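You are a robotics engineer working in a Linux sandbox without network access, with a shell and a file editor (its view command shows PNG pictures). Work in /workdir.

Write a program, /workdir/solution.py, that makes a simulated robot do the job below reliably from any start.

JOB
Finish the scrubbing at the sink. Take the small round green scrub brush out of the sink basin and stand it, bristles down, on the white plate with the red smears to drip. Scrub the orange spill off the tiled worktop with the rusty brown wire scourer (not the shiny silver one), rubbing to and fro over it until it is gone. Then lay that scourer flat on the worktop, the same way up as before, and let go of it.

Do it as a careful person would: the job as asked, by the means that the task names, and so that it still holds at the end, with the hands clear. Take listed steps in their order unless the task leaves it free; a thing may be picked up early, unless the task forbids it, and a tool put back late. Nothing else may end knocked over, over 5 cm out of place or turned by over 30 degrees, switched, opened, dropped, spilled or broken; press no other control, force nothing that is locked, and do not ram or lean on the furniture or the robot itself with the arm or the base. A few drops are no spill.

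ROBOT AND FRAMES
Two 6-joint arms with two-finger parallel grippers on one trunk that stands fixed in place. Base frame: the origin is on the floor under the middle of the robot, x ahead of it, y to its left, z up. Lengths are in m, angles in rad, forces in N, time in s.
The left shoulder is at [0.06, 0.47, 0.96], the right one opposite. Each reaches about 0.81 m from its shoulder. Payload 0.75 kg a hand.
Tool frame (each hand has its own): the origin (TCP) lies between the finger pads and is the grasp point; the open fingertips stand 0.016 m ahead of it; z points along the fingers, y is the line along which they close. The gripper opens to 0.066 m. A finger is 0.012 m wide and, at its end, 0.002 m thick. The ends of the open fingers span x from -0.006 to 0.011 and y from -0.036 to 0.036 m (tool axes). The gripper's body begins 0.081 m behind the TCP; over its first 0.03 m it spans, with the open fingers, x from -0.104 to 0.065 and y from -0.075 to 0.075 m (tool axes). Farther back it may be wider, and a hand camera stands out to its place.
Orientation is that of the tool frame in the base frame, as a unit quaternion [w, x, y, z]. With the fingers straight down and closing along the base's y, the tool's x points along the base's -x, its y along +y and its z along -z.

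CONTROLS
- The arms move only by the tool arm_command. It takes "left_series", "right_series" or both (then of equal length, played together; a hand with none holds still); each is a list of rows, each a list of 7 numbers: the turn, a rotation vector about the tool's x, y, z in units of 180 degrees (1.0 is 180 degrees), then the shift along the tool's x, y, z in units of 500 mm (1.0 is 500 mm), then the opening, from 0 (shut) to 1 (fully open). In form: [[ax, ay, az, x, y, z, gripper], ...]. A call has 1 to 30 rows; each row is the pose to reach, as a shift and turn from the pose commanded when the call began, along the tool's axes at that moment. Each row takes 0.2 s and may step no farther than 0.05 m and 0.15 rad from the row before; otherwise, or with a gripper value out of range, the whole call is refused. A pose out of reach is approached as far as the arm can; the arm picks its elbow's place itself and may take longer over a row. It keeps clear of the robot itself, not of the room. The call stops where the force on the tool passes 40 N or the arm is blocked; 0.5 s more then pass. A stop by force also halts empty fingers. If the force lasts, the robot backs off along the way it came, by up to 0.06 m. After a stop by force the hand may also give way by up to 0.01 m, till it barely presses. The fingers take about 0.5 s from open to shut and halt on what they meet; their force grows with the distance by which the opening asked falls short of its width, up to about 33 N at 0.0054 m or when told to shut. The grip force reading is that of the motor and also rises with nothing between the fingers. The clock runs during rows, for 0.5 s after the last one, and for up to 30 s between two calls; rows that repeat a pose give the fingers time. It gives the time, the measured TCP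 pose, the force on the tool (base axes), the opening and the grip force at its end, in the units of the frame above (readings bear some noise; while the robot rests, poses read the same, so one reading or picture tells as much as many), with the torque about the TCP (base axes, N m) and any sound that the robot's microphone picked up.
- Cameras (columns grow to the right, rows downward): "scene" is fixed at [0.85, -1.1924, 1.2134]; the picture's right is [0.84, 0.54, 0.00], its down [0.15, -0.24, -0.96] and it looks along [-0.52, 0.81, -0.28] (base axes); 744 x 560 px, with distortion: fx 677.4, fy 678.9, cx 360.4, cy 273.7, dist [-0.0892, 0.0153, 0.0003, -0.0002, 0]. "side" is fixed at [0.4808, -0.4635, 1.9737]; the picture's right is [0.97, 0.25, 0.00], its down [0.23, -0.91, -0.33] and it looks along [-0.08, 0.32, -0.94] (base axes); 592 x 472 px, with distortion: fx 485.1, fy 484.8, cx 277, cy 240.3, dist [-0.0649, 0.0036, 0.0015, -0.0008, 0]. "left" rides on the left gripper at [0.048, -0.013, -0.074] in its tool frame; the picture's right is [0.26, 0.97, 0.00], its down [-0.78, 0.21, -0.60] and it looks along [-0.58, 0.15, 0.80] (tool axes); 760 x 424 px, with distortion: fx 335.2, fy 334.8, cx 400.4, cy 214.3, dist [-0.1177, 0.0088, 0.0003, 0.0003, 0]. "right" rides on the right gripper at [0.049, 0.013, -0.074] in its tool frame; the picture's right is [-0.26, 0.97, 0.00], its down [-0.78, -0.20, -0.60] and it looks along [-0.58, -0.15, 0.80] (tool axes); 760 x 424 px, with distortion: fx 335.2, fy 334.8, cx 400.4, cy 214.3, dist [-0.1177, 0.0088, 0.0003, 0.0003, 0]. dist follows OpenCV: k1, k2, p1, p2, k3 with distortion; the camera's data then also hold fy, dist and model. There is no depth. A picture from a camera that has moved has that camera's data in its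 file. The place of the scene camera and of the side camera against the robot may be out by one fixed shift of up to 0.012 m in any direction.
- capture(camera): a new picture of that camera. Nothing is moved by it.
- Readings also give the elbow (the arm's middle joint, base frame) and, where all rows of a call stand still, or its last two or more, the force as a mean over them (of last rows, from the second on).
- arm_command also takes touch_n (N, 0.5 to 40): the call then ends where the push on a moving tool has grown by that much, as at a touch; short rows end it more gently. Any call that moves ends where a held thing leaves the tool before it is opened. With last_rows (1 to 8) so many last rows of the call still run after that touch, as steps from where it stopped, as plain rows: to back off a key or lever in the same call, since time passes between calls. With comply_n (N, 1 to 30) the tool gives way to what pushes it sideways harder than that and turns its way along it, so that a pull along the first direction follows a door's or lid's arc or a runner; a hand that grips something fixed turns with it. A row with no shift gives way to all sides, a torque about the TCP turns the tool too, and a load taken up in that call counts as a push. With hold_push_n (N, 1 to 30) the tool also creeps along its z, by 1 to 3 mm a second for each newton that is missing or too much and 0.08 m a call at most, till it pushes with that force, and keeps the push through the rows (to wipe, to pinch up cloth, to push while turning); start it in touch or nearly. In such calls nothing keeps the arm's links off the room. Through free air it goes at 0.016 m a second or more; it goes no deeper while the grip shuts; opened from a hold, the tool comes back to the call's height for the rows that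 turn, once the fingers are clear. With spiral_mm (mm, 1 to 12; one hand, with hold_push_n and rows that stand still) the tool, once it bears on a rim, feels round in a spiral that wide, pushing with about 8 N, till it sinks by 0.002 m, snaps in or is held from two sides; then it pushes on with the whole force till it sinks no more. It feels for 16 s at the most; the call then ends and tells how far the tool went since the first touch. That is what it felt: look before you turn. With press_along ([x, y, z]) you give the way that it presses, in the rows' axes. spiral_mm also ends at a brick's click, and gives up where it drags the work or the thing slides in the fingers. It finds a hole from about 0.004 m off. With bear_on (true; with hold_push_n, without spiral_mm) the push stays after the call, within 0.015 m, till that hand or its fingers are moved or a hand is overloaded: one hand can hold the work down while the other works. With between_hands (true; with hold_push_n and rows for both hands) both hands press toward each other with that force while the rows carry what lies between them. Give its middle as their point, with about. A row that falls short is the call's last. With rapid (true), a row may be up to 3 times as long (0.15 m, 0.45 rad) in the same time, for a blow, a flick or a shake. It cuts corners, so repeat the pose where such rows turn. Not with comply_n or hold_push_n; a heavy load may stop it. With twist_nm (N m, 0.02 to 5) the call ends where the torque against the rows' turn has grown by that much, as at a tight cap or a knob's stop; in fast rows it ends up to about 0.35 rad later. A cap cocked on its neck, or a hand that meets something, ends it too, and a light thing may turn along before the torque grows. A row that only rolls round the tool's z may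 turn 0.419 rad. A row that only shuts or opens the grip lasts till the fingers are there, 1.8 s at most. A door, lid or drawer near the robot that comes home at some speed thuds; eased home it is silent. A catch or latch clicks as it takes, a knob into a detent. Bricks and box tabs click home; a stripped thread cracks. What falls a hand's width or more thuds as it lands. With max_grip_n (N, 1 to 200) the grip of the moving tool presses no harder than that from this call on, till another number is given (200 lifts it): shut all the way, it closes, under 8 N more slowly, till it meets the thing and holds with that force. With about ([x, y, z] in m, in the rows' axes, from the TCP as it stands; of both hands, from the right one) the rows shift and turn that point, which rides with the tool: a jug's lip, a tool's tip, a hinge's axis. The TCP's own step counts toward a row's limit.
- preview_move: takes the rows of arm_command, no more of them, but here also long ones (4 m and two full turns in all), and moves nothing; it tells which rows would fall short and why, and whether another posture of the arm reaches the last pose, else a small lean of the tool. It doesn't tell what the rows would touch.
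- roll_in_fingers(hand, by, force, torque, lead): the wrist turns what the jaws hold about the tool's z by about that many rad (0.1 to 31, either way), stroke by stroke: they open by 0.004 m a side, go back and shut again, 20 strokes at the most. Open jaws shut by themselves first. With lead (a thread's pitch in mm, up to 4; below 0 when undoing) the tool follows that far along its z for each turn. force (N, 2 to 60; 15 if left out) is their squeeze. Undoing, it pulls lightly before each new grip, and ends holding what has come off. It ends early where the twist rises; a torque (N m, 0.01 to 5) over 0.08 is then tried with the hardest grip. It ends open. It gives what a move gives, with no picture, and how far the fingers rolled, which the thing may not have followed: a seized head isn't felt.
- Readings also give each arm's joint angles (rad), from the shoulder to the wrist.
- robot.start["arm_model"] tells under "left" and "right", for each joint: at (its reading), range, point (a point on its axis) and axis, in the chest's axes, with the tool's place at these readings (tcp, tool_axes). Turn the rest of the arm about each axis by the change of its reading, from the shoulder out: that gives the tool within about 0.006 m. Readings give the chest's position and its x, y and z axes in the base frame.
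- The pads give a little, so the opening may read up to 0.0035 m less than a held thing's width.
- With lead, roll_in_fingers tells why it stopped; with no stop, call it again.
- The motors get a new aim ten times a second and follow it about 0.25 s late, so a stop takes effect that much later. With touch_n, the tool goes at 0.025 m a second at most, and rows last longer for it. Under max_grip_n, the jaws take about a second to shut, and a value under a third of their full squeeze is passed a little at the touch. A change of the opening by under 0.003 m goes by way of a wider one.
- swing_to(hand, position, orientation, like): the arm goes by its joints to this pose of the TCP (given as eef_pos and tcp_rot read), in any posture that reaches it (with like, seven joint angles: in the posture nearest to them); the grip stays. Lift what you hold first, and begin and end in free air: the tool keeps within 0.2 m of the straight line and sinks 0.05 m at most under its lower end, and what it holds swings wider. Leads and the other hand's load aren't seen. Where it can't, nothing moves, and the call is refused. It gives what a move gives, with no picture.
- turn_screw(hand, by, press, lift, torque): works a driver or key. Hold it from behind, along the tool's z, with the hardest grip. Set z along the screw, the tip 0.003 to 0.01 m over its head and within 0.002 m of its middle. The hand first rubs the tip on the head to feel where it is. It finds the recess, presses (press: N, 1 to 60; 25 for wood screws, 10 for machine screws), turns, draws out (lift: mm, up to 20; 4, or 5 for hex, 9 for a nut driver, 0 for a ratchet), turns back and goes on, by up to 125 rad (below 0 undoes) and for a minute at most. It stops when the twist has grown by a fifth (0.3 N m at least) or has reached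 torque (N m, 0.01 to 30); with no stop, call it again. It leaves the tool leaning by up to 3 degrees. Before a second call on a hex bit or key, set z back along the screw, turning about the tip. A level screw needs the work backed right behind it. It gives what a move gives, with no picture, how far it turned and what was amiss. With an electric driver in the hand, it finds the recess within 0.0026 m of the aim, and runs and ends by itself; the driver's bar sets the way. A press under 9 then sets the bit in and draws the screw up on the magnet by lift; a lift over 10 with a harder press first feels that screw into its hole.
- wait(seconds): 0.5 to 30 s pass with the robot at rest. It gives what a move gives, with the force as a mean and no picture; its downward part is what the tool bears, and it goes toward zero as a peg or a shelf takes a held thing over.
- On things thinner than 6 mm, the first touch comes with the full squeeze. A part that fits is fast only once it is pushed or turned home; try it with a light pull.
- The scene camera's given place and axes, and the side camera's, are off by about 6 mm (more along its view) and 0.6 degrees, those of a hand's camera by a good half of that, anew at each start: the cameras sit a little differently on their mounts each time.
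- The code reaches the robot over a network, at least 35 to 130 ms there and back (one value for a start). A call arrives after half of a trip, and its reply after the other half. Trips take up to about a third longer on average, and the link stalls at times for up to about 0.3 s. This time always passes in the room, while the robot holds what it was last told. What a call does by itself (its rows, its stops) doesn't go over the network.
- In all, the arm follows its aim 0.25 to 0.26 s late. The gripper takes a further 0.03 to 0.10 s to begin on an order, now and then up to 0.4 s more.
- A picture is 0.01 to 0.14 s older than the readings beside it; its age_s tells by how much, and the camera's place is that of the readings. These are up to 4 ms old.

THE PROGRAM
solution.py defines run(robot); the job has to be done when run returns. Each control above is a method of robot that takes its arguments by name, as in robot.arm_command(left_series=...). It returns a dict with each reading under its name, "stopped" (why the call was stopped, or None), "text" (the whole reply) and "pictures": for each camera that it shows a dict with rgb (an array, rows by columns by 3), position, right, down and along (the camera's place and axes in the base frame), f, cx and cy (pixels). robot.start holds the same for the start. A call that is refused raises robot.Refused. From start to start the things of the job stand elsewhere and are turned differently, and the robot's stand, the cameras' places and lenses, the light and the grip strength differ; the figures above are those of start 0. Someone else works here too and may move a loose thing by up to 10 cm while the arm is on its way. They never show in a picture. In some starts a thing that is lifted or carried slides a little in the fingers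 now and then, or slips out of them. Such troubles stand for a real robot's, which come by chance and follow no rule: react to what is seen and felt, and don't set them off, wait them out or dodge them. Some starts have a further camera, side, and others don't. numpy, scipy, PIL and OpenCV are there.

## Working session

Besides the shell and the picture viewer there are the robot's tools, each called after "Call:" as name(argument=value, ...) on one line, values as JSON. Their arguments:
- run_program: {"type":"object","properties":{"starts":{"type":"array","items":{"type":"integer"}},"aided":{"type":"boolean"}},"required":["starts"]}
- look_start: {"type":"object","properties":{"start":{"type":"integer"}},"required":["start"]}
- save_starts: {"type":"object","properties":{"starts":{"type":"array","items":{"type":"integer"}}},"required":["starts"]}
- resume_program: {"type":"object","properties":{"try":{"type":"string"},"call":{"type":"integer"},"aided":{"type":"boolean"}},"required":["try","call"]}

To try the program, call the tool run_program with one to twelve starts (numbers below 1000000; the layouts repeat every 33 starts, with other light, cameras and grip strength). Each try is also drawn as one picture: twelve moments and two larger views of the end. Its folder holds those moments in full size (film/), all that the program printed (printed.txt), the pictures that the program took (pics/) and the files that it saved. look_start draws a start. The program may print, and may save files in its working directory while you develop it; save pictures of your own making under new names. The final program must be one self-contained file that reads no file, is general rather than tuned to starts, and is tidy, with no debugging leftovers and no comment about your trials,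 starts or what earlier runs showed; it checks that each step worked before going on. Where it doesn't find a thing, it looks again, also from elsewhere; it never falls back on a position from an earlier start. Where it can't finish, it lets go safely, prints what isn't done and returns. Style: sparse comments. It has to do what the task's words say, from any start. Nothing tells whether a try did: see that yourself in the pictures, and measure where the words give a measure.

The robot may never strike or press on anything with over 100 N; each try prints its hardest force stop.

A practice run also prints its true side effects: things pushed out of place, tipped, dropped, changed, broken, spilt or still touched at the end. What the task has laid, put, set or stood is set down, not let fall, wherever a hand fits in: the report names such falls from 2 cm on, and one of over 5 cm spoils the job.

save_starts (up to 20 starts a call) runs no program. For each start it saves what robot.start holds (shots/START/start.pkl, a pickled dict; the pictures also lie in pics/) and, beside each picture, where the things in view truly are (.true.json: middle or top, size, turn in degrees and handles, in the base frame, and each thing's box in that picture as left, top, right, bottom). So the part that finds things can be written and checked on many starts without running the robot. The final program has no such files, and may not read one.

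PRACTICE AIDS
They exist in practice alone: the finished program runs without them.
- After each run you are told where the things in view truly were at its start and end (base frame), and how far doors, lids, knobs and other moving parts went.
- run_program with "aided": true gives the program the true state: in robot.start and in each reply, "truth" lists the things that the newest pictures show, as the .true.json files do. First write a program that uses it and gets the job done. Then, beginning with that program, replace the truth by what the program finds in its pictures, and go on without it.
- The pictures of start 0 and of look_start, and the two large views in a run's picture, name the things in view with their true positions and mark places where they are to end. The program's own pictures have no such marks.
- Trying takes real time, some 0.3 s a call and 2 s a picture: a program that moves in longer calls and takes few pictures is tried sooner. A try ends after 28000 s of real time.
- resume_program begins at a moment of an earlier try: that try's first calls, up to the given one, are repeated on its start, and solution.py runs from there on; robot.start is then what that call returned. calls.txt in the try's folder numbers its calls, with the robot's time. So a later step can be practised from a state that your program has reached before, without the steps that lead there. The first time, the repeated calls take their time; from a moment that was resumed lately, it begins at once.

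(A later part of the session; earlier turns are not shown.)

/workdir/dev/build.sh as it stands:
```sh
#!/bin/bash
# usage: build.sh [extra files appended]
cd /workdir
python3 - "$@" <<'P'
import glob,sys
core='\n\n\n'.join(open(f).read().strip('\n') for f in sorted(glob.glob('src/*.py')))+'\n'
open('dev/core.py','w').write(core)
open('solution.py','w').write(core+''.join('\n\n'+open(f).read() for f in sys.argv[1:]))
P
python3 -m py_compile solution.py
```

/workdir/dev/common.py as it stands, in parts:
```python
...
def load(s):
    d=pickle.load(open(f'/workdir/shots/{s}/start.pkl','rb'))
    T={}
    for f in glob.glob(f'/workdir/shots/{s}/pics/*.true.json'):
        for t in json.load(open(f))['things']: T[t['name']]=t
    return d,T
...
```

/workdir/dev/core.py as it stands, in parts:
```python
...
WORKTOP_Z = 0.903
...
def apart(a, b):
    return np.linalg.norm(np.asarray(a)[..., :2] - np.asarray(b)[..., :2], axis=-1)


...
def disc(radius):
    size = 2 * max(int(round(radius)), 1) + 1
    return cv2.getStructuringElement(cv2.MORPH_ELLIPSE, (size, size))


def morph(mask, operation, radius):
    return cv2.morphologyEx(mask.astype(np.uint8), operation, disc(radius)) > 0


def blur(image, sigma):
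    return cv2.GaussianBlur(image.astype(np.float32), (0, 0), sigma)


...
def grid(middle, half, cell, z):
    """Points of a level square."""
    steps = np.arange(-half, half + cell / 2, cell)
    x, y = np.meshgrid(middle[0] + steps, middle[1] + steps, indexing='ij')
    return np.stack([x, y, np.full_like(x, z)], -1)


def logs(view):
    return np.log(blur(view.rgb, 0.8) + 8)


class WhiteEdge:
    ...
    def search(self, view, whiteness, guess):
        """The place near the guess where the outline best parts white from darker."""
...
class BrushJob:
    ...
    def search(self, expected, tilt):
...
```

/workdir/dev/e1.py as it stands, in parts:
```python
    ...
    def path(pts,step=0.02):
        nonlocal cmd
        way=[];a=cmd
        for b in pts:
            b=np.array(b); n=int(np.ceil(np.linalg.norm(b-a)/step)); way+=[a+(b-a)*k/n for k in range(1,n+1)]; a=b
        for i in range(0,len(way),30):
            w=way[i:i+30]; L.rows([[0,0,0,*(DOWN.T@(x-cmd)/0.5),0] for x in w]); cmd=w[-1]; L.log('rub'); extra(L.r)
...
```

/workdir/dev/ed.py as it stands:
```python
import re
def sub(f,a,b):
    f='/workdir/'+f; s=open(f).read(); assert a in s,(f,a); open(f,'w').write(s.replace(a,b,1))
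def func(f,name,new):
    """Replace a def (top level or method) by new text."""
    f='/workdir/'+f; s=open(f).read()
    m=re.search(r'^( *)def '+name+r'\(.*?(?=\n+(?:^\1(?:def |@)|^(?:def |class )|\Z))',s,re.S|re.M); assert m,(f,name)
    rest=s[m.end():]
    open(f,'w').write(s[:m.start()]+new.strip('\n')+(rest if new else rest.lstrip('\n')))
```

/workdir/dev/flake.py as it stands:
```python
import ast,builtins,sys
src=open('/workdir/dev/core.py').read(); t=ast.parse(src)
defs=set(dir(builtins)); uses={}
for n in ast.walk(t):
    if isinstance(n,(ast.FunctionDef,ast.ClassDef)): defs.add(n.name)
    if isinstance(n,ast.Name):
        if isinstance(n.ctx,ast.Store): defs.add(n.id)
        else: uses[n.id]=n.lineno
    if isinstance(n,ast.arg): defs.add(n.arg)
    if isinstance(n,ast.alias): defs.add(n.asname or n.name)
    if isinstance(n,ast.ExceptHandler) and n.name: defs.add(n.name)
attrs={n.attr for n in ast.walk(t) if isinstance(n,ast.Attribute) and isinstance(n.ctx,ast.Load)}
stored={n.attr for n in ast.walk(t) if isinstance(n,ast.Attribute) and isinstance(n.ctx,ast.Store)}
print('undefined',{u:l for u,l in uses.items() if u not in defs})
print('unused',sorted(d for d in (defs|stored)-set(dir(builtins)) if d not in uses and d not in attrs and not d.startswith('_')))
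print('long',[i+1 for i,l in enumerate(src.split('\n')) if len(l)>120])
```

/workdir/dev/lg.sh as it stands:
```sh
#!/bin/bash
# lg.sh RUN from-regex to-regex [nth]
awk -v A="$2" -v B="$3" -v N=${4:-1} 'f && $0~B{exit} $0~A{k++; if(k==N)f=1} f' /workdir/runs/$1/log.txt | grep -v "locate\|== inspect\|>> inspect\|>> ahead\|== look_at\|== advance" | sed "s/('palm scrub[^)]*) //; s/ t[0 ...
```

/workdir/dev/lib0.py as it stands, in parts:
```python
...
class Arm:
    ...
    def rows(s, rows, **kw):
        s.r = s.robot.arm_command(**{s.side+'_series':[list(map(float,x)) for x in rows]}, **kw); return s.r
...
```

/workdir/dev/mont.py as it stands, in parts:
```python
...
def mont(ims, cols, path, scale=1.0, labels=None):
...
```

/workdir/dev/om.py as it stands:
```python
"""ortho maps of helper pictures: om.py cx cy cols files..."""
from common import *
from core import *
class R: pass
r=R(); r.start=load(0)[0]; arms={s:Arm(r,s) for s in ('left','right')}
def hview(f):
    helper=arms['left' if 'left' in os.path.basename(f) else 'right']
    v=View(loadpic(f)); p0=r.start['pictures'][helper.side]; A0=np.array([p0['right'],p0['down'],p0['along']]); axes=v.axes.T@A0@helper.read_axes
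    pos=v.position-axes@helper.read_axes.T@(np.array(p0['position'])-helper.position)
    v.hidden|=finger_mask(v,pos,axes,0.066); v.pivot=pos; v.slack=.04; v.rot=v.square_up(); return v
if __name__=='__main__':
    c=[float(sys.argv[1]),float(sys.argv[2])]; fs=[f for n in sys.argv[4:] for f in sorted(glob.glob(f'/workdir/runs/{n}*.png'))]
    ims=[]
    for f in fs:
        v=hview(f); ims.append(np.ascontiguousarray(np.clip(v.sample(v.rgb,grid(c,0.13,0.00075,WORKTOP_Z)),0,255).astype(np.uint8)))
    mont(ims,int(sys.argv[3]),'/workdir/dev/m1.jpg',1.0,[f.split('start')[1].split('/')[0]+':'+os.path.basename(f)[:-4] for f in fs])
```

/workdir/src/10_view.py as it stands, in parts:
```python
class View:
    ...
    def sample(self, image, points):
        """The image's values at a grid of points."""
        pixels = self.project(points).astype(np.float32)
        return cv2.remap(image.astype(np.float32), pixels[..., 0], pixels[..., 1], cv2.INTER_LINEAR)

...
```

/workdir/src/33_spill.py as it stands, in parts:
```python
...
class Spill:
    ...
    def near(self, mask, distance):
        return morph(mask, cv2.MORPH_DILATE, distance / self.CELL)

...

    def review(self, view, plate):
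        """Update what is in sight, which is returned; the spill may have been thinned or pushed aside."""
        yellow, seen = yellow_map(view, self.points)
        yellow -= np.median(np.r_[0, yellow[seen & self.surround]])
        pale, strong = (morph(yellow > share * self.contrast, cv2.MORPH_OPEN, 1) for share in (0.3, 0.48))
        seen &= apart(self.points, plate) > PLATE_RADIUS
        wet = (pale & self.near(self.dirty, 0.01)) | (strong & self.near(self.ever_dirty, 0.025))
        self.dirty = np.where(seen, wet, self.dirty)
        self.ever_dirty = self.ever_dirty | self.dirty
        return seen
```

View /workdir/dev/m1.jpg

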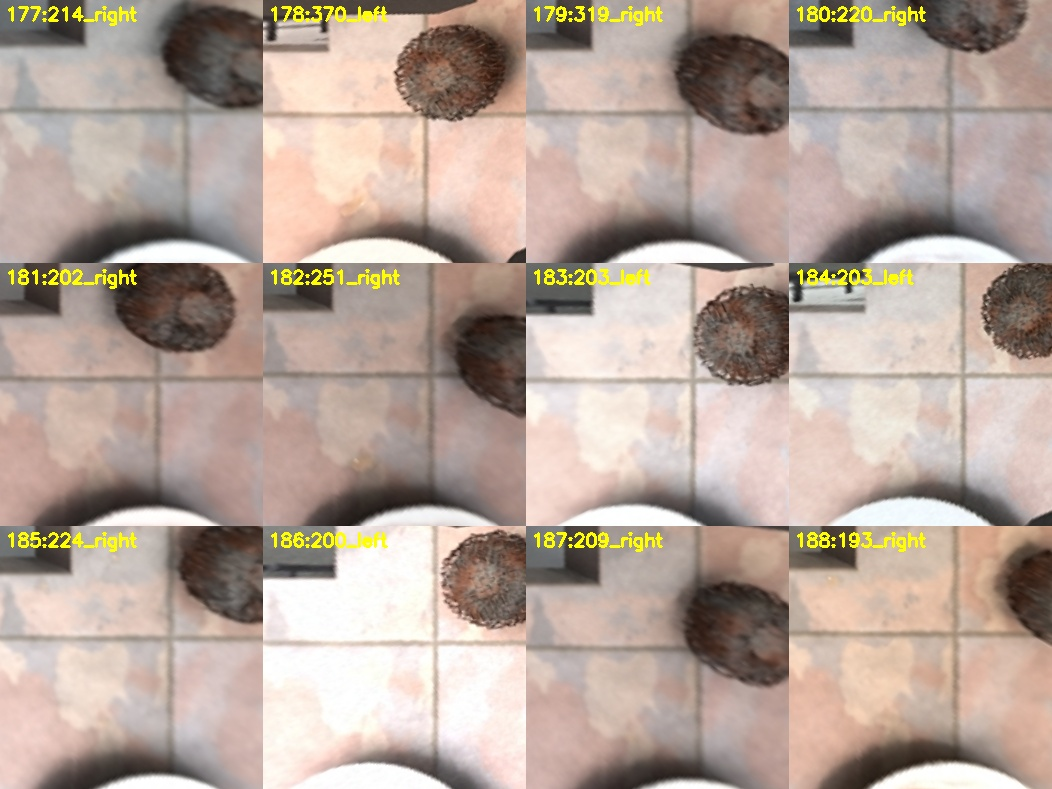

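View /workdir/runs/085_start178/film.png

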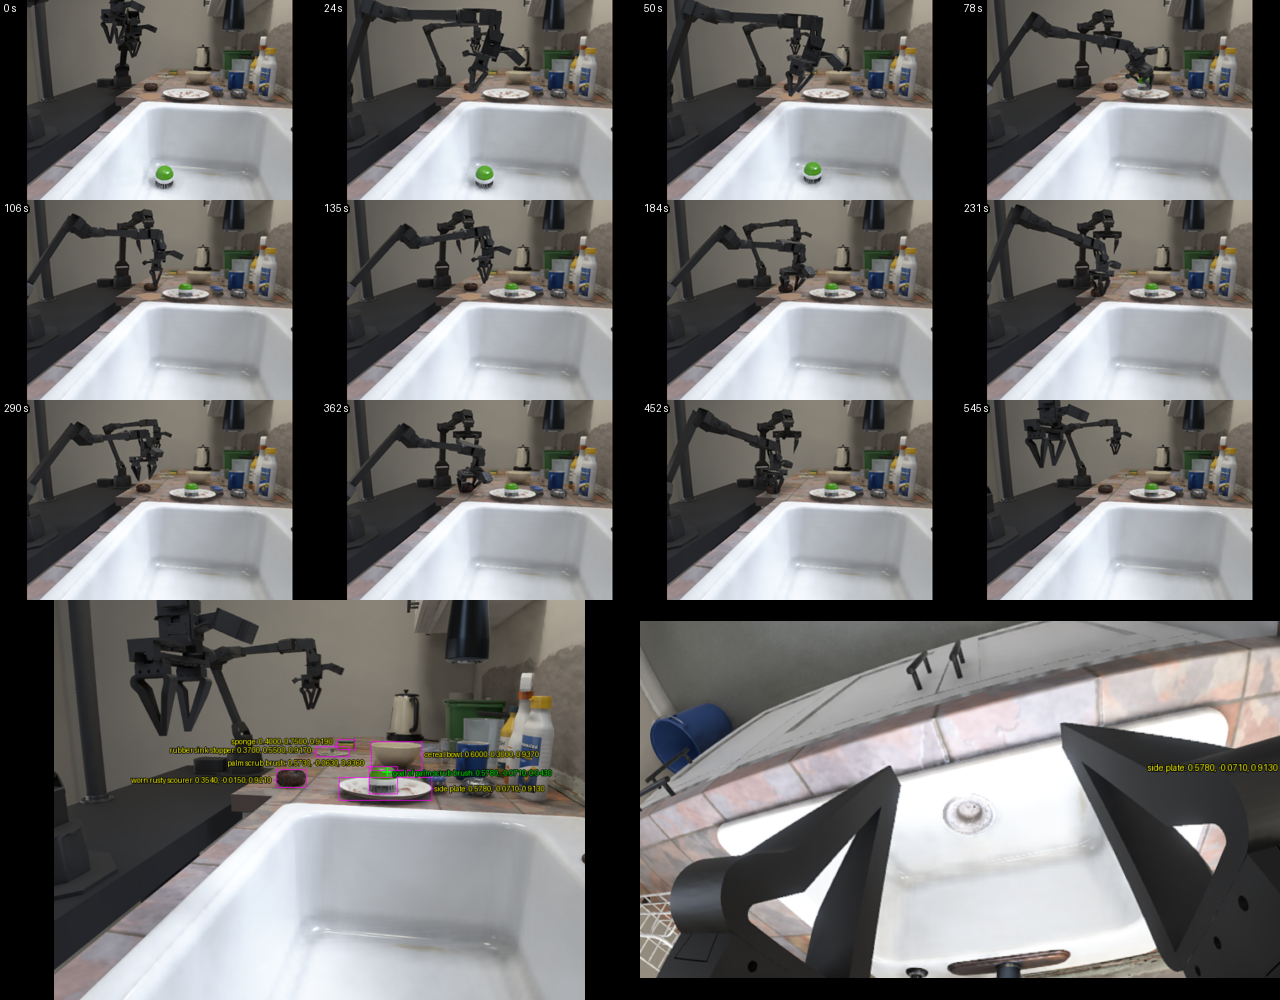

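```bash
cd /workdir/dev; cat ../src/10_view.py ../src/15_blobs.py | grep -n "def \|class " ; sed -n 1,30p ../src/15_blobs.py; ls ../runs | awk -F_ '{print $1}' | uniq -c | tail -22 | tr '\n' ' '; cat > fl.py <<'E'
"""collect log-colour maps of final lookout pictures"""
from om import *
import re,pickle
out={}
for d in [d for n in sys.argv[1:] for d in sorted(glob.glob(f'/workdir/runs/{n}*'))]:
    if not os.path.exists(d+'/log.txt'): continue
    L=open(d+'/log.txt').read()
    if not re.search(r'== residue 0 hidden 0 \n>> do',L): continue
    s=int(d.split('start')[1])%33
    P=(0.55,-0.08) if s in (0,2,3,6,7,11,13,18,19,21,28,29,30,31,32) else (0.55,0.12) if s in (1,8,9,12,14,17,20,22,24) else (0.55,0.17) if s in (10,16,25) else (0.55,0.22) if s in (4,26,27) else (0.6,0.17)
    helper='left' if P[1]<0 else 'right'
    fs=sorted(glob.glob(d+f'/pics/*_{helper}.png'))
    if not fs: continue
    v=hview(fs[-1]); g=grid([P[0]-0.145,P[1]],0.11,0.002,WORKTOP_Z)
    c=float(re.findall(r'contrast ([.0-9]+)',L)[-1])
    out[os.path.basename(d)]=(v.sample(logs(v),g),v.sample(v.rgb,g),c,g,P)
pickle.dump(out,open('fl.pkl','wb')); print(len(out))
E
time python3 fl.py 07 08
```

```text
1:class View:
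4:    def __init__(self, picture):
16:    def local(self, points):
19:    def project(self, points):
29:    def straighten(self, pixels):
34:    def rays(self, pixels):
38:    def on_plane(self, pixels, z):
42:    def sample(self, image, points):
47:    def behind(self, centres, radii):
55:    def correct(self, rotation):
59:    def square_up(self):
71:        def misfit(rotation):
83:def disc(radius):
88:def morph(mask, operation, radius):
92:def blur(image, sigma):
96:def blobs(mask, least_area, most=12):
103:def outline_of(blob):
107:class Silhouette:
112:    def __init__(self, view, blob):
126:    def extents_of(self, points):
130:    def hull_misfit(self, points):
133:    def beyond(self, points):
def disc(radius):
    size = 2 * max(int(round(radius)), 1) + 1
    return cv2.getStructuringElement(cv2.MORPH_ELLIPSE, (size, size))


def morph(mask, operation, radius):
    return cv2.morphologyEx(mask.astype(np.uint8), operation, disc(radius)) > 0


def blur(image, sigma):
    return cv2.GaussianBlur(image.astype(np.float32), (0, 0), sigma)


def blobs(mask, least_area, most=12):
    """The mask's connected parts, largest first."""
    _, labels, stats, _ = cv2.connectedComponentsWithStats(mask.astype(np.uint8))
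    order = 1 + np.argsort(-stats[1:, cv2.CC_STAT_AREA])[:most]
    return [labels == label for label in order if stats[label, cv2.CC_STAT_AREA] >= least_area]


def outline_of(blob):
    return max(cv2.findContours(blob.astype(np.uint8), cv2.RETR_EXTERNAL, cv2.CHAIN_APPROX_NONE)[0], key=len)[:, 0]


class Silhouette:
    """The part of a blob's edge that is in plain sight, to be compared in pixels with a model's points."""

    NORMALS = heading(np.linspace(0, 2 * np.pi, 144, endpoint=False))

    def __init__(self, view, blob):
      1 064       1 065       1 066       1 067       1 068       8 069       6 070      10 071      12 072       1 073       6 074      12 075       1 076       1 077       1 078       1 079      12 080      12 081       1 082       1 083      12 084      12 085 54
real	0m3.863s
user	0m3.214s
sys	0m0.162s
```

```bash
cd /workdir/dev; cat > fl2.py <<'E'
from om import *
import pickle
from scipy.ndimage import median_filter, grey_opening
D=pickle.load(open('fl.pkl','rb')); rows=[]
for k,(lg,rgb,c,g,P) in D.items():
    lg=lg.astype(np.float32)
    y=np.minimum(blur(lg[...,1]-lg[...,2],0.7),3*(lg[...,0]-lg[...,1])); y-=np.median(y)
    br=rgb.max(-1); dark=morph(br<0.62*np.median(br),cv2.MORPH_DILATE,5)
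    zone=(apart(g,[P[0]-0.155,P[1]])<0.075)&~dark
    ys=blur(y,1.0)
    f1=(ys-median_filter(ys,13))/c
    f2=(ys-cv2.morphologyEx(ys,cv2.MORPH_OPEN,disc(6)))/c
    f=f1*zone; p=np.unravel_index(np.argmax(f),f.shape)
    rows.append((f.max(),k,p,(f2*zone).max(),ys[p]/c,rgb))
rows.sort(key=lambda r:-r[0])
print(' '.join(f'{r[1][:3]}/{r[1][9:]}:{r[0]:.3f},{r[3]:.2f},{r[4]:.2f}' for r in rows))
ims=[]
for r in rows[:24]:
    im=cv2.resize(np.clip(r[5]/np.median(r[5])*170,0,255).astype(np.uint8)[10:100,10:100],None,fx=2.4,fy=2.4,interpolation=cv2.INTER_CUBIC); cv2.circle(im,(int((r[2][1]-9.5)*2.4),int((r[2][0]-9.5)*2.4)),20,(0,0,255),1); ims.append(im)
mont(ims,6,'/workdir/dev/m1.jpg',1.0,[f'{r[1][9:]} {r[0]:.2f}' for r in rows[:24]])
E
python3 fl2.py
```

```text
085/182:0.177,0.23,0.28 084/152:0.161,0.19,0.25 085/178:0.145,0.18,0.24 081/170:0.134,0.19,0.16 072/143:0.132,0.20,0.05 081/164:0.112,0.15,0.21 084/175:0.112,0.14,0.20 080/157:0.110,0.14,0.20 085/186:0.093,0.14,0.07 072/142:0.090,0.11,0.09 081/153:0.090,0.14,0.11 084/176:0.089,0.14,0.13 072/149:0.088,0.16,0.09 085/184:0.086,0.15,0.09 084/153:0.083,0.14,0.09 085/188:0.083,0.15,0.10 085/177:0.082,0.13,0.18 080/158:0.082,0.12,0.08 080/155:0.082,0.14,0.08 080/161:0.082,0.14,0.11 081/162:0.081,0.13,0.09 084/134:0.080,0.15,0.11 081/168:0.080,0.13,0.04 080/162:0.079,0.12,0.10 084/158:0.078,0.14,0.08 085/180:0.078,0.13,0.08 072/169:0.077,0.14,0.07 080/152:0.076,0.13,0.12 081/160:0.076,0.14,0.10 085/181:0.076,0.13,0.07 072/144:0.076,0.13,0.08 072/158:0.076,0.13,0.06 072/159:0.075,0.11,0.08 080/151:0.075,0.13,0.09 080/154:0.074,0.14,0.08 085/183:0.074,0.15,0.10 081/163:0.074,0.10,-0.04 085/185:0.074,0.13,0.03 084/156:0.073,0.13,0.09 072/141:0.073,0.15,0.09 084/163:0.072,0.12,0.03 085/179:0.072,0.12,0.08 072/150:0.072,0.14,0.09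 072/147:0.071,0.14,0.08 080/156:0.071,0.11,0.07 084/174:0.071,0.13,0.09 081/167:0.071,0.14,0.08 084/173:0.069,0.12,0.07 085/187:0.068,0.11,0.08 084/172:0.066,0.13,0.05 084/171:0.065,0.13,0.03 072/145:0.064,0.13,-0.00 081/143:0.062,0.12,0.04 081/166:0.052,0.08,0.05
```

View /workdir/dev/m1.jpg

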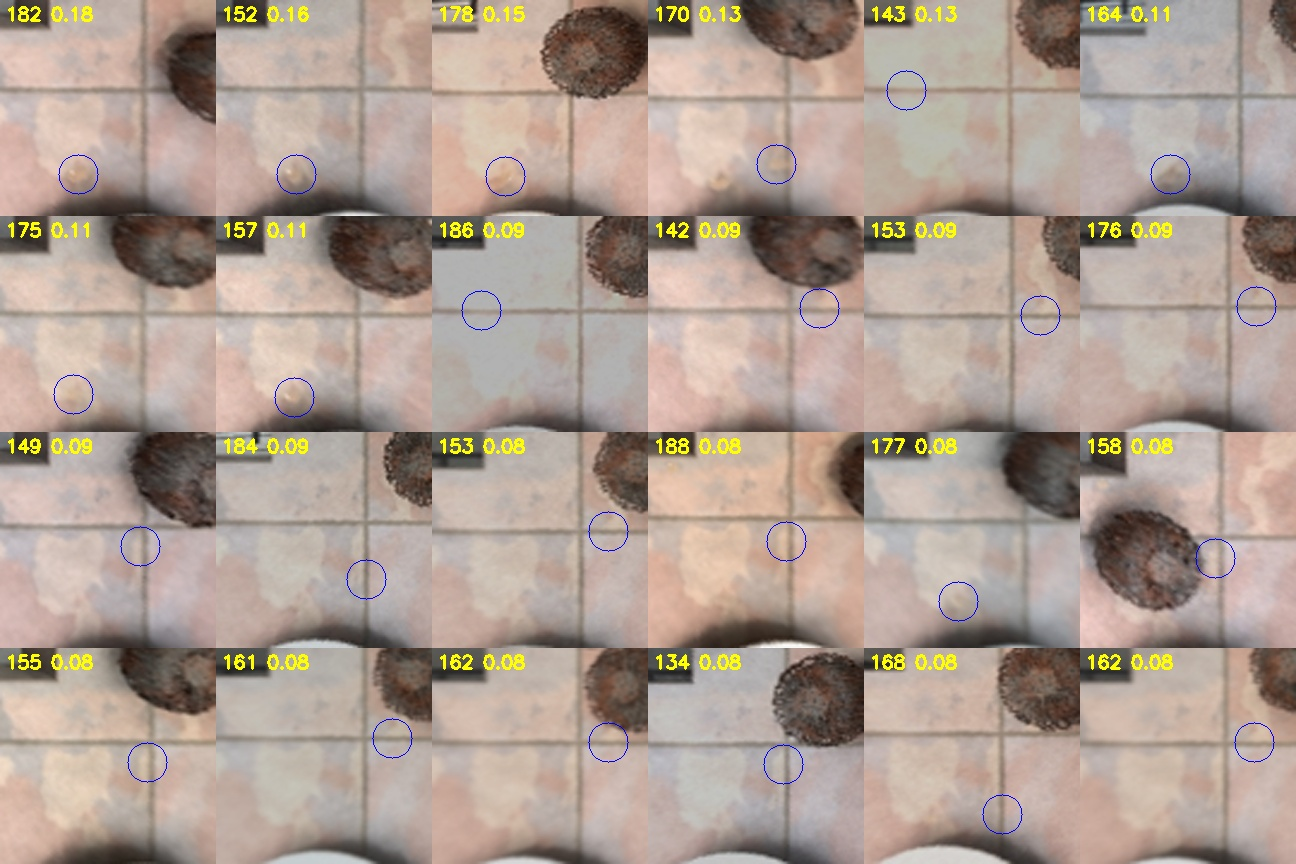

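```bash
cd /workdir/dev; cat > fl3.py <<'E'
from om import *
import pickle
D=pickle.load(open('fl.pkl','rb'))
for a,b,sg in ((0.16,0.08,5),(0.17,0.085,6),(0.15,0.09,6),(0.18,0.1,7)):
  rows=[]
  for k,(lg,rgb,c,g,P) in D.items():
    lg=lg.astype(np.float32)
    y=np.minimum(blur(lg[...,1]-lg[...,2],0.7),3*(lg[...,0]-lg[...,1])); y-=np.median(y)
    br=rgb.max(-1); dark=morph(br<0.62*np.median(br),cv2.MORPH_DILATE,5)
    zone=(apart(g,[P[0]-0.155,P[1]])<0.095)&~dark
    y=np.where(~dark,y,c)
    ys=blur(y,1.0)
    m=(ys>a*c)&(ys-blur(y,sg)>b*c)&zone&~morph(dark,cv2.MORPH_DILATE,2)
    if m.any(): rows.append((m.sum(),k[:3]+'/'+k[9:],np.round((g[m].mean(0)[:2]-P)*1000).astype(int).tolist()))
  print(a,b,sg,sorted(rows)[::-1])
E
python3 fl3.py | sed 's/np.int64//g'
```

```text
0.16 0.08 5 [((4), '081/170', [-99, 20]), ((3), '081/166', [-112, -75])]
0.17 0.085 6 [((1), '081/166', [-111, -76])]
0.15 0.09 6 [((6), '081/170', [-100, 20]), ((4), '081/166', [-112, -75]), ((2), '084/176', [-167, 7])]
0.18 0.1 7 []
```

```bash
cd /workdir/dev; cat > fl3.py <<'E'
from om import *
import pickle
from scipy.ndimage import median_filter
D=pickle.load(open('fl.pkl','rb'))
for a,b,sg in ((0.16,0.08,5),(0.17,0.085,6),(0.15,0.09,6),(0.18,0.1,7),(0.16,0.075,-13),(0.16,0.09,-17)):
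  rows=[]
  for k,(lg,rgb,c,g,P) in D.items():
    lg=lg.astype(np.float32)
    y=np.minimum(blur(lg[...,1]-lg[...,2],0.7),3*(lg[...,0]-lg[...,1])); y-=np.median(y)
    br=rgb.max(-1); dark=morph((br<0.62*np.median(br))&(apart(g,[P[0]+0.027,P[1]])>0.13),cv2.MORPH_DILATE,5)
    seen=~dark&(apart(g,[P[0]+0.027,P[1]])>0.1)
    zone=(apart(g,[P[0]-0.155,P[1]])<0.095)&seen
    ys=blur(y,1.0)
    bg=blur(y*seen,sg)/(blur(seen,sg)+1e-6) if sg>0 else median_filter(ys,-sg)
    m=(ys>a*c)&(ys-bg>b*c)&zone
    if m.any(): rows.append((int(m.sum()),k[:3]+'/'+k[9:],np.round((g[m].mean(0)[:2]-P)*1000).astype(int).tolist()))
  print(a,b,sg,sorted(rows)[::-1])
E
python3 fl3.py
```

```text
0.16 0.08 5 [(37, '085/182', [-90, -25]), (33, '081/170', [-86, -24]), (28, '085/178', [-87, -32]), (25, '084/152', [-91, -24]), (21, '081/164', [-92, -15]), (18, '085/186', [-158, 78]), (13, '080/157', [-86, -26]), (12, '084/175', [-87, -30]), (7, '085/177', [-93, -10]), (3, '081/166', [-112, -75])]
0.17 0.085 6 [(39, '085/182', [-90, -25]), (29, '085/178', [-87, -32]), (26, '081/170', [-83, -31]), (24, '084/152', [-90, -25]), (21, '081/164', [-91, -16]), (12, '085/186', [-159, 81]), (11, '084/175', [-87, -31]), (9, '080/157', [-85, -26]), (5, '085/177', [-93, -11]), (1, '081/166', [-111, -76])]
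0.15 0.09 6 [(40, '085/182', [-90, -25]), (37, '081/170', [-87, -21]), (29, '085/178', [-87, -32]), (27, '085/186', [-178, 64]), (26, '084/152', [-91, -24]), (24, '081/164', [-92, -15]), (16, '080/157', [-86, -25]), (13, '084/175', [-87, -30]), (7, '085/177', [-93, -10]), (4, '081/166', [-112, -75]), (4, '072/143', [-164, 66]), (3, '085/188', [-174, 61]), (2, '084/176', [-167, 7]), (1, '081/168', [-93, -34])]
0.18 0.1 7 [(36, '085/182', [-90, -25]), (26, '085/178', [-87, -32]), (21, '084/152', [-91, -25]), (20, '081/170', [-84, -31]), (15, '081/164', [-92, -16]), (8, '084/175', [-87, -30]), (6, '080/157', [-86, -26]), (2, '085/186', [-159, 78]), (2, '085/177', [-93, -11])]
0.16 0.075 -13 [(44, '085/182', [-90, -26]), (35, '081/170', [-85, -24]), (33, '085/178', [-87, -33]), (27, '084/152', [-91, -25]), (25, '081/164', [-91, -16]), (14, '084/175', [-88, -31]), (14, '080/157', [-86, -26]), (4, '085/177', [-94, -11]), (3, '081/166', [-112, -75])]
0.16 0.09 -17 [(44, '085/182', [-90, -26]), (35, '081/170', [-85, -24]), (34, '085/178', [-87, -33]), (26, '081/164', [-91, -16]), (24, '084/152', [-90, -25]), (14, '084/175', [-88, -31]), (14, '080/157', [-86, -26]), (4, '085/177', [-94, -11]), (3, '081/166', [-112, -75])]
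```

```bash
cd /workdir; cp -r src old/src12; cd dev; cat > p.py <<'E'
from ed import *
sub('src/33_spill.py','''    def review(self, view, plate):
''','''    def flecks(self, yellow, seen):
        """Traces that are hardly yellower than some tiles, but stand out from what is round them."""
        smooth, around = blur(yellow, 1), blur(yellow * seen, 7) / (blur(seen, 7) + 1e-6)
        return smooth > np.maximum(0.18 * self.contrast, around + 0.1 * self.contrast)

    def review(self, view, plate):
''')
sub('src/33_spill.py','''        wet = (pale & self.near(self.dirty, 0.01)) |''','''        pale |= self.flecks(yellow, seen)
        wet = (pale & self.near(self.dirty, 0.01)) |''')
E
python3 p.py; cd ..; dev/build.sh dev/dbg.py; python3 dev/flake.py; sed -n 42,62p src/33_spill.py; cd dev; ./lg.sh 085_start178 ">> scrub" ">> lay" 1 | cut -c1-130; ./lg.sh 085_start178 ">> feed" ">> lay" 2 | cut -c1-130
```

```text
undefined {}
unused []
long []
    def gap(self, plate):
        return apart(self.cells, plate).min(initial=1) - PLATE_RADIUS

    def flecks(self, yellow, seen):
        """Traces that are hardly yellower than some tiles, but stand out from what is round them."""
        smooth, around = blur(yellow, 1), blur(yellow * seen, 7) / (blur(seen, 7) + 1e-6)
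        return smooth > np.maximum(0.18 * self.contrast, around + 0.1 * self.contrast)

    def review(self, view, plate):
        """Update what is in sight, which is returned; the spill may have been thinned or pushed aside."""
        yellow, seen = yellow_map(view, self.points)
        yellow -= np.median(np.r_[0, yellow[seen & self.surround]])
        pale, strong = (morph(yellow > share * self.contrast, cv2.MORPH_OPEN, 1) for share in (0.3, 0.48))
        seen &= apart(self.points, plate) > PLATE_RADIUS
        pale |= self.flecks(yellow, seen)
        wet = (pale & self.near(self.dirty, 0.01)) | (strong & self.near(self.ever_dirty, 0.025))
        self.dirty = np.where(seen, wet, self.dirty)
        self.ever_dirty = self.ever_dirty | self.dirty
        return seen

>> scrub
#140 l n11 [.3268 .1232 1.1] y-72 t11 lag [-1.7 -.4 -1.8] Fz -8.4 w .0655 .0 | left
>> rub .041
#142 r n15 [.3004 -.0881 .9191] y58 t1 lag [4.0 1.2 .1] Fz 4.3 w .0326 13.0 
#143 r n1 [.3007 -.0856 .9192] y59 t0 lag [-1.0 -4.7 .2] Fz 5.3 w .0326 13.1 
#144 r n8 [.3131 -.0897 .9193] y57 t0 lag [11.4 -8.8 2.8] Fz 9.7 w .0285 11.7 
#145 r n4 [.3591 -.1349 .9187] y48 t0 lag [-3.2 4.4 -1.3] Fz 1.8 w .0296 15.4 
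#146 r n1 [.3648 -.1351 .9189] y48 t0 lag [-4.3 -3.2 -1.1] Fz 3.1 w .0296 14.8 
#147 r n12 [.3811 -.1443 .9192] y46 t0 lag [12.0 -12.4 1.7] Fz 8.2 w .0274 12.7 
#148 r n4 [.3116 -.0678 .9191] y59 t-0 lag [9.4 -9.7 -1.9] Fz 4.1 w .0278 13.9 
#149 r n30 [.351 -.0897 .9193] y53 t1 lag [14.9 -9.7 .8] Fz 3.7 w .0266 12.3 
#150 r n2 [.319 -.0672 .9194] y58 t1 lag [16.8 -9.1 .9] Fz 13.2 w .0263 11.6 
#151 r n1 [.3095 -.0461 .9189] y60 t-0 lag [2.4 -8.1 -3.1] Fz -.7 w .0274 14.5 
#152 r n30 [.3622 -.0732 .9192] y54 t1 lag [17.9 -11.7 -.3] Fz 10.8 w .0255 10.0 
#153 r n2 [.3249 -.0473 .9195] y59 t1 lag [17.8 -9.3 .0] Fz 10.0 w .0255 9.8 
!! rub the scourer is not in the fingers
!! scrub the scourer is not in the fingers
>> let_go

>> feed -.6229 | right f[.3323 -.002] A.03526
#202 l n4 [.2957 .0292 .9268] y-36 t54 lag [-.5 3.2 -1.7] Fz 1.5 w .0222 .1 | right f[.3351 -.0048] A.03146
#204 l n5 [.3128 .018 .9301] y-35 t54 lag [.3 3.7 -2.4] Fz 1.4 w .0222 .5 | right f[.3472 -.0159] A.0165
#206 l n4 [.3274 .0094 .9302] y-35 t54 lag [1.0 5.1 -3.6] Fz 3.0 w .0218 .0 | right f[.3589 -.0259] A.0039
#208 l n2 [.334 .0057 .9315] y-35 t54 lag [1.8 5.5 -3.5] Fz 2.7 w .0218 .0 | right f[.3644 -.0298] A-.00227
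 == feed -.00227
#210 r n1 [.369 -.0262 .9179] y-36 t-16 lag [3.9 -6.1 -9.6] Fz -.3 w .0418 8.6 {'then': .36} 
#211 l n3 [.3135 .0146 .9308] y-36 t54 lag [1.6 -.1 -4.2] Fz -6.4 w .0222 .0 
#212 l n4 [.2891 .031 .9717] y-36 t54 lag [1.6 -1.2 -3.3] Fz -6.4 {'then': 1.0} 
#213 r n3 [.3653 -.0214 .9191] y-36 t0 lag [.2 -1.3 -8.4] Fz -.2 w .0348 11.7 
>> scrub
#214 l n11 [.3269 .124 1.1006] y-72 t11 lag [-1.6 .4 -1.2] Fz -9.4 | left
>> rub .041
#216 r n18 [.3063 -.0459 .9189] y59 t0 lag [3.5 -.5 -2.7] Fz 3.1 w .0348 11.7 
#217 r n1 [.3079 -.0413 .9188] y60 t-0 lag [.1 -4.6 -2.8] Fz -.2 w .0348 11.7 
#218 r n30 [.4204 -.1244 .9192] y44 t0 lag [9.1 -8.9 .1] Fz 6.0 w .0278 12.3 
#219 r n6 [.322 -.0443 .9191] y59 t1 lag [14.2 -7.6 .0] Fz 7.9 w .027 12.8 
#220 r n1 [.3188 -.0262 .9189] y60 t-0 lag [1.0 -6.9 -3.7] Fz -1.5 w .0274 14.7 
#221 r n30 [.4339 -.1102 .9191] y44 t0 lag [9.9 -10.5 -1.0] Fz 3.4 w .0266 12.5 
#222 r n6 [.3377 -.0301 .9195] y59 t0 lag [19.9 -10.8 -.6] Fz 13.5 w .0259 9.3 
!! rub the scourer is not in the fingers
!! scrub the scourer is not in the fingers
>> let_go
```

```bash
cd /workdir/dev; cat > rb.py <<'E'
import glob,re,sys,numpy as np
pat=re.compile(r'#(\d+) ([lr]) n(\d+) t\S+ \[(.*?)\] <.*?> lag \[(.*?)\] F \[(.*?)\] w (\S+) (\S+)')
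for d in [d for n in sys.argv[1:] for d in sorted(glob.glob(f'/workdir/runs/{n}*'))]:
    L=open(d+'/log.txt').read().split('\n'); mode=None; last={}; out=[]; lev={}
    for l in L:
        m=pat.match(l)
        if m:
            p,lag,F=(np.array(eval(m[i])) for i in (4,5,6)); h=m[2]
            if mode=='land' and h in last and int(m[3])<3 and abs(p[2]-last[h][0][2])<0.002 and lag[2]>last[h][1][2]+1.5: lev[h]=p[2]
            last[h]=(p,lag,float(m[7]))
            if mode=='rub' and int(m[3])>=12 and not first: out.append(f'{(p[2]-lev.get(h,0))*1000:.0f}/{lag[2]:.0f}/{np.hypot(*lag[:2]):.0f}/{float(m[7])*1000:.0f}')
            if mode=='rub' and first: first=False; out.insert(len(out),f'[{h} g{pre[h][1][2]:.0f} w{pre[h][2]*1000:.0f}]')
        elif l.startswith('>> '):
            mode=l.split()[1]
            if mode=='rub': first=True; pre=dict(last)
    print(d[-3:],' '.join(out)[:230])
E
python3 rb.py 084 085
```

```text
134 [r g-7 w38] -2/3/20/29 -3/2/23/28 -3/1/26/27 -3/-1/26/27 -4/-2/26/27 -4/-3/27/28 -3/-3/21/30 -3/-4/14/30 -3/-5/117/31 9/5/4/31
152 [l g2 w38] -4/3/3/38 -4/2/3/36 -4/1/4/36 -2/2/3/36 -2/2/3/36 -4/0/3/35 -3/0/3/35 -2/1/3/35 -4/-1/5/35 -0/2/4/35
153 [r g3 w36] 4/7/8/35 3/7/10/35 4/8/7/35 3/8/10/35 2/7/12/35 2/7/16/35 4/8/8/35 4/8/8/35 2/8/8/35
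156 [l g4 w35] 2/4/5/34 2/4/5/33 2/2/8/33 3/3/6/33 3/3/7/33 5/4/6/33 3/4/9/33 4/6/8/33 4/6/7/33 3/6/4/32
158 [l g4 w38] -2/4/2/37 -0/5/1/37 -1/4/3/37 -0/5/2/37 -1/4/3/37 -0/5/3/37 -0/5/3/37 -1/4/6/37 -1/5/1/37
163 [r g7 w35] -1/10/8/35 -3/10/18/31 -4/8/12/32 -2/10/8/32 -4/8/19/33 -4/7/15/32 -2/7/17/32 -3/6/7/32 -1/9/8/32
171 [r g6 w37] 1/7/2/37 1/6/5/36 2/6/5/36 4/7/2/36 3/6/2/36 2/5/2/36 2/4/5/34 2/4/7/33 4/5/2/33 1/2/2/33 [r g3 w33] 5/6/3/33 1/3/2/33 2/4/4/33 5/6/3/33 1/4/4/33
172 [r g1 w38] 0/2/3/35 1/1/4/35 1/0/4/35 2/0/4/34 1/-2/3/34 3/-1/2/34 1/-3/3/32 6/1/4/32 5/3/5/32 1/-1/4/32
173 [l g3 w38] 1/3/4/38 1/2/3/38 2/2/2/36 2/1/3/36 4/2/2/36 1/-0/13/34 1/-1/15/34 4/0/5/35 4/1/3/35
174 [l g4 w36] 0/3/3/34 1/2/2/34 2/2/2/34 2/2/2/34 3/2/3/34 3/2/3/34 3/2/1/33 2/-0/2/33 3/1/3/33
175 [l g2 w35] 0/2/4/34 1/2/4/33 2/2/4/33 2/2/3/33 3/2/4/33 3/1/3/33 2/0/4/33 2/-1/4/33 2/-2/5/33 3/2/4/33
176 [r g-8 w35] -4/1/17/27 -4/0/24/25 [r g6 w35] 4/5/2/35 3/6/1/35 3/6/2/35 1/5/1/33 1/4/1/33 -1/1/6/33
177 [l g2 w36] 0/3/2/36 1/3/3/36 2/2/1/36 1/0/4/36 4/2/2/36 3/2/3/36 1/0/5/33 3/2/4/32 2/3/3/32
178 [r g-5 w34] -2/2/17/27 -2/1/18/27 -2/-0/21/26 [r g-8 w35] 1/0/13/28 1/-1/14/27 [r g-7 w36] 0/-2/14/29 0/-2/13/29 0/-4/10/30 0/-4/12/28 0/-5/3/28 1/-5/5/28 0/-7/2/27
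179 [l g1 w37] 1/4/4/34 2/3/3/34 2/2/3/34 2/2/3/33 4/2/3/33 2/2/3/33 2/0/3/33 3/1/3/33 1/-2/5/33 4/2/3/32 [l g3 w32] 3/3/6/32 [l g1 w32] 2/1/4/32 [l g0 w32] 1/1/4/32 [l g2 w36] -0/-0/4/36
180 [l g4 w38] 1/4/7/34 1/3/3/34 1/2/8/34 3/2/3/34 2/1/5/33 3/1/3/33 1/-1/9/33 2/-1/2/38 5/4/5/37
181 [l g4 w35] 2/5/6/33 3/5/7/33 2/4/7/34 3/4/5/33 3/5/6/33 2/4/7/33 3/4/5/33 3/4/7/33 3/5/3/33 4/6/4/33
182 [l g0 w33] 0/3/4/32 1/3/3/32 1/2/4/32 2/2/4/32 -0/-1/4/32 2/0/4/32 1/-1/3/32 2/-1/4/32 3/-1/2/32 5/2/3/32 [l g3 w31] 2/2/4/31 [l g0 w31] 3/4/5/31 [l g1 w31] 3/4/2/31
183 [r g4 w37] -2/4/5/36 -2/4/5/36 -3/2/5/36 -1/3/4/36 -3/1/5/34 -1/2/4/34 0/4/3/34 -2/4/4/34 -3/3/4/34
184 [r g3 w34] -1/5/4/34 -1/4/5/34 -1/5/5/33 -1/5/10/33 -2/4/6/33 -1/4/11/32 -2/3/15/32 -2/3/2/31 -1/2/6/31
185 [l g2 w36] 1/3/3/36 1/2/2/32 2/2/5/29 4/4/3/29 1/1/5/29 2/2/1/29 1/0/6/29 1/-1/3/29 1/-2/4/29 4/0/7/29
186 [r g2 w36] -2/5/11/36 -3/3/9/34 -3/2/13/33 -2/2/12/32 -1/2/6/32 -0/2/8/32 2/5/5/32 -2/4/5/32
187 [l g2 w35] 2/4/10/33 2/4/8/32 2/3/5/33 2/2/10/32 3/2/6/33 3/2/6/33 3/2/7/33 4/3/6/33 2/2/4/32 5/4/3/32
188 [l g2 w37] 1/3/3/36 1/3/4/36 2/2/4/36 3/3/6/36 2/2/3/35 2/2/3/35 2/1/2/35 4/1/4/34 3/0/3/34
```

```bash
cd /workdir/dev; for r in 179 182; do grep "spill \[" ../runs/085_start$r/log.txt | tail -1; awk '/>> rub 0.041/{k++} k>=1{print} />> let_go/&&k>=1{exit}' ../runs/085_start$r/log.txt | grep -v "inspect\| r n\|pic" | tail -42 | sed 's/ t[0-9.]* \[/ [/; s/\b0\././g; s/, / /g' | cut -c1-120; done
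```

```text
>> bare_spill [0.3526, 0.1545, 0.9205]
#154 l n28 [.4592 .0414 .9231] <y-47 t4 l0> lag [-.5 2.5 2.2] F [-19.4 21.6 -2.7] w .0324 12.7  
   == plan_aside [.3124 .1912 .9205]
#155 l n8 [.3155 .1893 .9253] <y-47 t0 l0> lag [3.1 -1.9 3.2] F [11.6 -11.0 -1.1] w .0324 13.1  
   == locate ([.5757 .1125 .0] .5667)
   == residue 5 hidden 0 [-.0313 -.0633]
>> rub .034
#158 l n6 [.3689 .0496 .9244] <y-54 t-0 l0> lag [1.5 3.5 2.3] F [-12.3 17.7 -3.4] w .0324 13.0  
#159 l n8 [.3697 .0467 .9227] <y-54 t0 l0> lag [2.3 .6 3.1] F [3.1 -2.5 4.6] w .0324 13.5  
#160 l n1 [.3725 .0294 .9236] <y-55 t-0 l0> lag [1.6 2.9 2.4] F [-13.6 22.3 -3.8] w .0324 13.0  
#161 l n8 [.3729 .0271 .9217] <y-55 t0 l0> lag [2.0 .6 3.0] F [-14.3 20.9 -3.5] w .0324 13.2  
#162 l n3 [.3622 .0777 .9217] <y-52 t0 l0> lag [.7 -3.1 .4] F [13.2 -18.7 1.5] w .0324 12.8  
#163 l n1 [.3664 .073 .9242] <y-52 t0 l0> lag [-1.3 .1 2.9] F [-12.6 16.3 -3.2] w .0324 12.4  
#164 l n12 [.3667 .0672 .9216] <y-53 t0 l0> lag [-1.0 -5.7 2.8] F [12.6 -20.2 2.9] w .0324 13.1  
   == plan_aside [.3707 .1125 .9205]
#165 l n2 [.3705 .1088 .9222] <y-49 t0 l0> lag [-.2 -3.7 .7] F [12.8 -18.1 1.6] w .0324 12.5  
   == locate ([.5785 .116 .0] .2167)
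   == residue 14 hidden 0 [-.0385 -.0605]
>> rub .028
#168 l n3 [.3703 .0572 .9233] <y-53 t0 l0> lag [1.7 2.1 1.8] F [-12.7 18.2 -2.3] w .0324 12.9  
#169 l n4 [.372 .0561 .9221] <y-53 t0 l0> lag [3.4 1.0 3.1] F [-9.7 15.2 -2.0] w .0324 13.6  
#170 l n1 [.3685 .0341 .9231] <y-55 t0 l0> lag [1.4 2.3 1.9] F [-13.2 20.4 -3.6] w .0324 13.1  
#171 l n8 [.369 .0327 .9216] <y-55 t0 l0> lag [1.9 .9 2.9] F [-11.5 19.4 -3.1] w .0324 13.4  
#172 l n2 [.3592 .0808 .922] <y-52 t0 l0> lag [-.3 -4.0 .6] F [13.8 -18.4 .6] w .0324 12.9  
#173 l n1 [.364 .0757 .9238] <y-52 t0 l0> lag [-1.7 -1.2 2.4] F [-13.5 15.5 -2.9] w .0324 13.1  
#174 l n12 [.3642 .0731 .9203] <y-53 t0 l0> lag [-1.5 -3.8 1.4] F [13.1 -20.4 2.5] w .0324 12.8  
   == plan_aside [.3707 .1125 .9205]
#175 l n2 [.3699 .1092 .9227] <y-49 t0 l0> lag [-.8 -3.3 .3] F [14.0 -17.6 .3] w .0324 12.6  
   == locate ([.5766 .1148 .0] .2167)
   == residue 19 hidden 0 [-.0404 -.0612]
>> rub .024
#178 l n3 [.3687 .0576 .9251] <y-53 t0 l0> lag [.3 2.2 2.7] F [-13.2 17.5 -3.2] w .0324 13.0  
#179 l n4 [.3703 .0569 .9231] <y-53 t0 l0> lag [1.9 1.5 3.2] F [-10.8 15.6 -2.0] w .0324 13.2  
#180 l n1 [.3703 .0361 .9232] <y-54 t0 l0> lag [1.6 2.7 2.1] F [-13.5 19.3 -4.3] w .0324 13.4  
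#181 l n8 [.3712 .0342 .9218] <y-54 t0 l0> lag [2.5 .8 3.2] F [-7.8 11.8 -.4] w .0324 13.2  
#182 l n2 [.3584 .081 .9215] <y-52 t0 l0> lag [-1.1 -3.8 .4] F [12.8 -18.7 1.2] w .0324 13.0  
#183 l n1 [.3635 .0763 .9234] <y-52 t0 l0> lag [-2.2 -.6 2.3] F [-13.9 16.0 -3.2] w .0324 13.2  
#184 l n12 [.3654 .0726 .92] <y-52 t0 l0> lag [-.3 -4.3 1.4] F [13.4 -19.3 2.9] w .0324 13.2  
   == plan_aside [.3707 .1125 .9205]
#185 l n2 [.3708 .1094 .9225] <y-49 t-0 l0> lag [.1 -3.1 .4] F [14.0 -16.8 .8] w .0324 13.2  
   == locate ([.577 .1138 .0] .2167)
   == residue 18 hidden 0 [-.0396 -.0621]
>> let_go
   == spill [0.3917, 0.1126] contrast 0.36 2984 True
   == plan_aside [.4772 .2419 .9205]
#162 l n9 [.4755 .2424 .925] <y-29 t0 l0> lag [-1.7 .5 2.7] F [-16.6 8.6 -2.9] w .0314 12.2  
   == locate ([.5751 .1208 .0] .55)
   == residue 43 hidden 0 [.0645 -.0245]
>> rub .034
#165 l n7 [.4169 .0914 .9237] <y-47 t0 l0> lag [1.1 3.2 1.4] F [-14.7 17.3 -3.2] w .031 12.2  
#166 l n8 [.4178 .0903 .923] <y-47 t0 l0> lag [2.0 2.1 3.2] F [.2 1.0 3.2] w .031 11.7  
#167 l n1 [.4253 .0759 .9229] <y-47 t-0 l0> lag [.4 3.8 1.7] F [-15.8 18.1 -2.9] w .0314 11.4  
#168 l n4 [.4282 .0761 .922] <y-47 t-0 l1> lag [3.3 4.0 3.3] F [-14.2 15.8 -.2] w .031 11.7  
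#169 l n2 [.4517 .0629 .9234] <y-46 t-0 l0> lag [.3 .8 2.3] F [-16.6 18.3 -2.0] w .0314 12.0  
#170 l n12 [.4533 .066 .9209] <y-46 t0 l0> lag [1.9 3.9 2.3] F [-18.3 20.1 -2.6] w .0314 11.1  
   == plan_aside [.4001 .1058 .9205]
#171 l n3 [.4055 .1062 .9229] <y-47 t-0 l0> lag [5.4 .4 .8] F [16.1 -17.1 1.1] w .031 11.4  
   == locate ([.5731 .1183 -.0] .2333)
   == residue 18 hidden 3 [.0643 -.0251]
   == plan_aside [.3981 .1183 .9205]
#174 l n1 [.3991 .1154 .9225] <y-47 t-0 l0> lag [1.0 -2.9 .4] F [14.8 -16.8 1.8] w .0314 12.1  
   == locate ([.5747 .1167 .0] .2667)
   == residue 18 hidden 0 [.0662 -.0261]
>> rub .028
#177 l n2 [.4213 .0937 .9246] <y-46 t0 l0> lag [1.0 4.1 2.5] F [-14.7 16.4 -2.7] w .031 11.1  
#178 l n8 [.4224 .0911 .9228] <y-47 t0 l0> lag [2.1 1.5 3.2] F [.8 .0 4.0] w .031 11.9  
#179 l n1 [.4296 .0762 .9227] <y-47 t0 l1> lag [.1 2.7 1.5] F [-15.8 18.9 -2.8] w .031 11.6  
#180 l n4 [.4327 .0769 .9224] <y-47 t0 l0> lag [3.2 3.4 3.7] F [-8.4 10.1 .2] w .031 11.5  
#181 l n2 [.4527 .063 .923] <y-46 t-0 l0> lag [-2.7 .9 2.3] F [-22.0 20.2 -3.9] w .0314 11.9  
#182 l n12 [.4546 .0666 .9219] <y-46 t-0 l0> lag [-.8 4.5 3.7] F [-19.7 20.1 -3.6] w .031 11.6  
   == plan_aside [.4147 .1167 .9205]
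#183 l n3 [.4133 .1157 .9213] <y-45 t0 l0> lag [-1.4 -1.0 .6] F [15.7 -16.0 1.6] w .031 11.6  
   == locate ([.5742 .1192 .0] .25)
   == residue 8 hidden 0 [.0677 -.0234]
>> rub .024
#186 l n1 [.4219 .0965 .9226] <y-46 t0 l0> lag [-1.0 3.6 1.9] F [-14.8 17.3 -1.8] w .0307 11.4  
#187 l n8 [.4265 .0976 .9213] <y-46 t0 l0> lag [3.6 4.7 3.1] F [1.6 .1 4.3] w .0307 11.5  
#188 l n1 [.4314 .081 .9229] <y-47 t0 l0> lag [-.8 4.1 1.6] F [-16.3 17.4 -2.4] w .0307 11.8  
#189 l n4 [.4338 .0795 .922] <y-46 t0 l0> lag [1.6 2.6 3.2] F [-6.7 9.1 1.5] w .0307 11.6  
#190 l n1 [.4547 .0677 .9232] <y-46 t0 l0> lag [-2.7 -.4 2.0] F [-20.3 19.1 -3.9] w .0307 12.0  
#191 l n12 [.457 .0703 .9222] <y-45 t0 l0> lag [-.4 2.2 3.5] F [-20.0 21.7 -3.8] w .0307 11.2  
   == plan_aside [.4142 .1192 .9205]
#192 l n3 [.4149 .1179 .9219] <y-45 t0 l0> lag [.7 -1.3 1.0] F [15.4 -16.7 2.0] w .0307 11.5  
   == locate ([.5773 .1183 .0] .2333)
   == residue 0 hidden 0 
>> let_go
```

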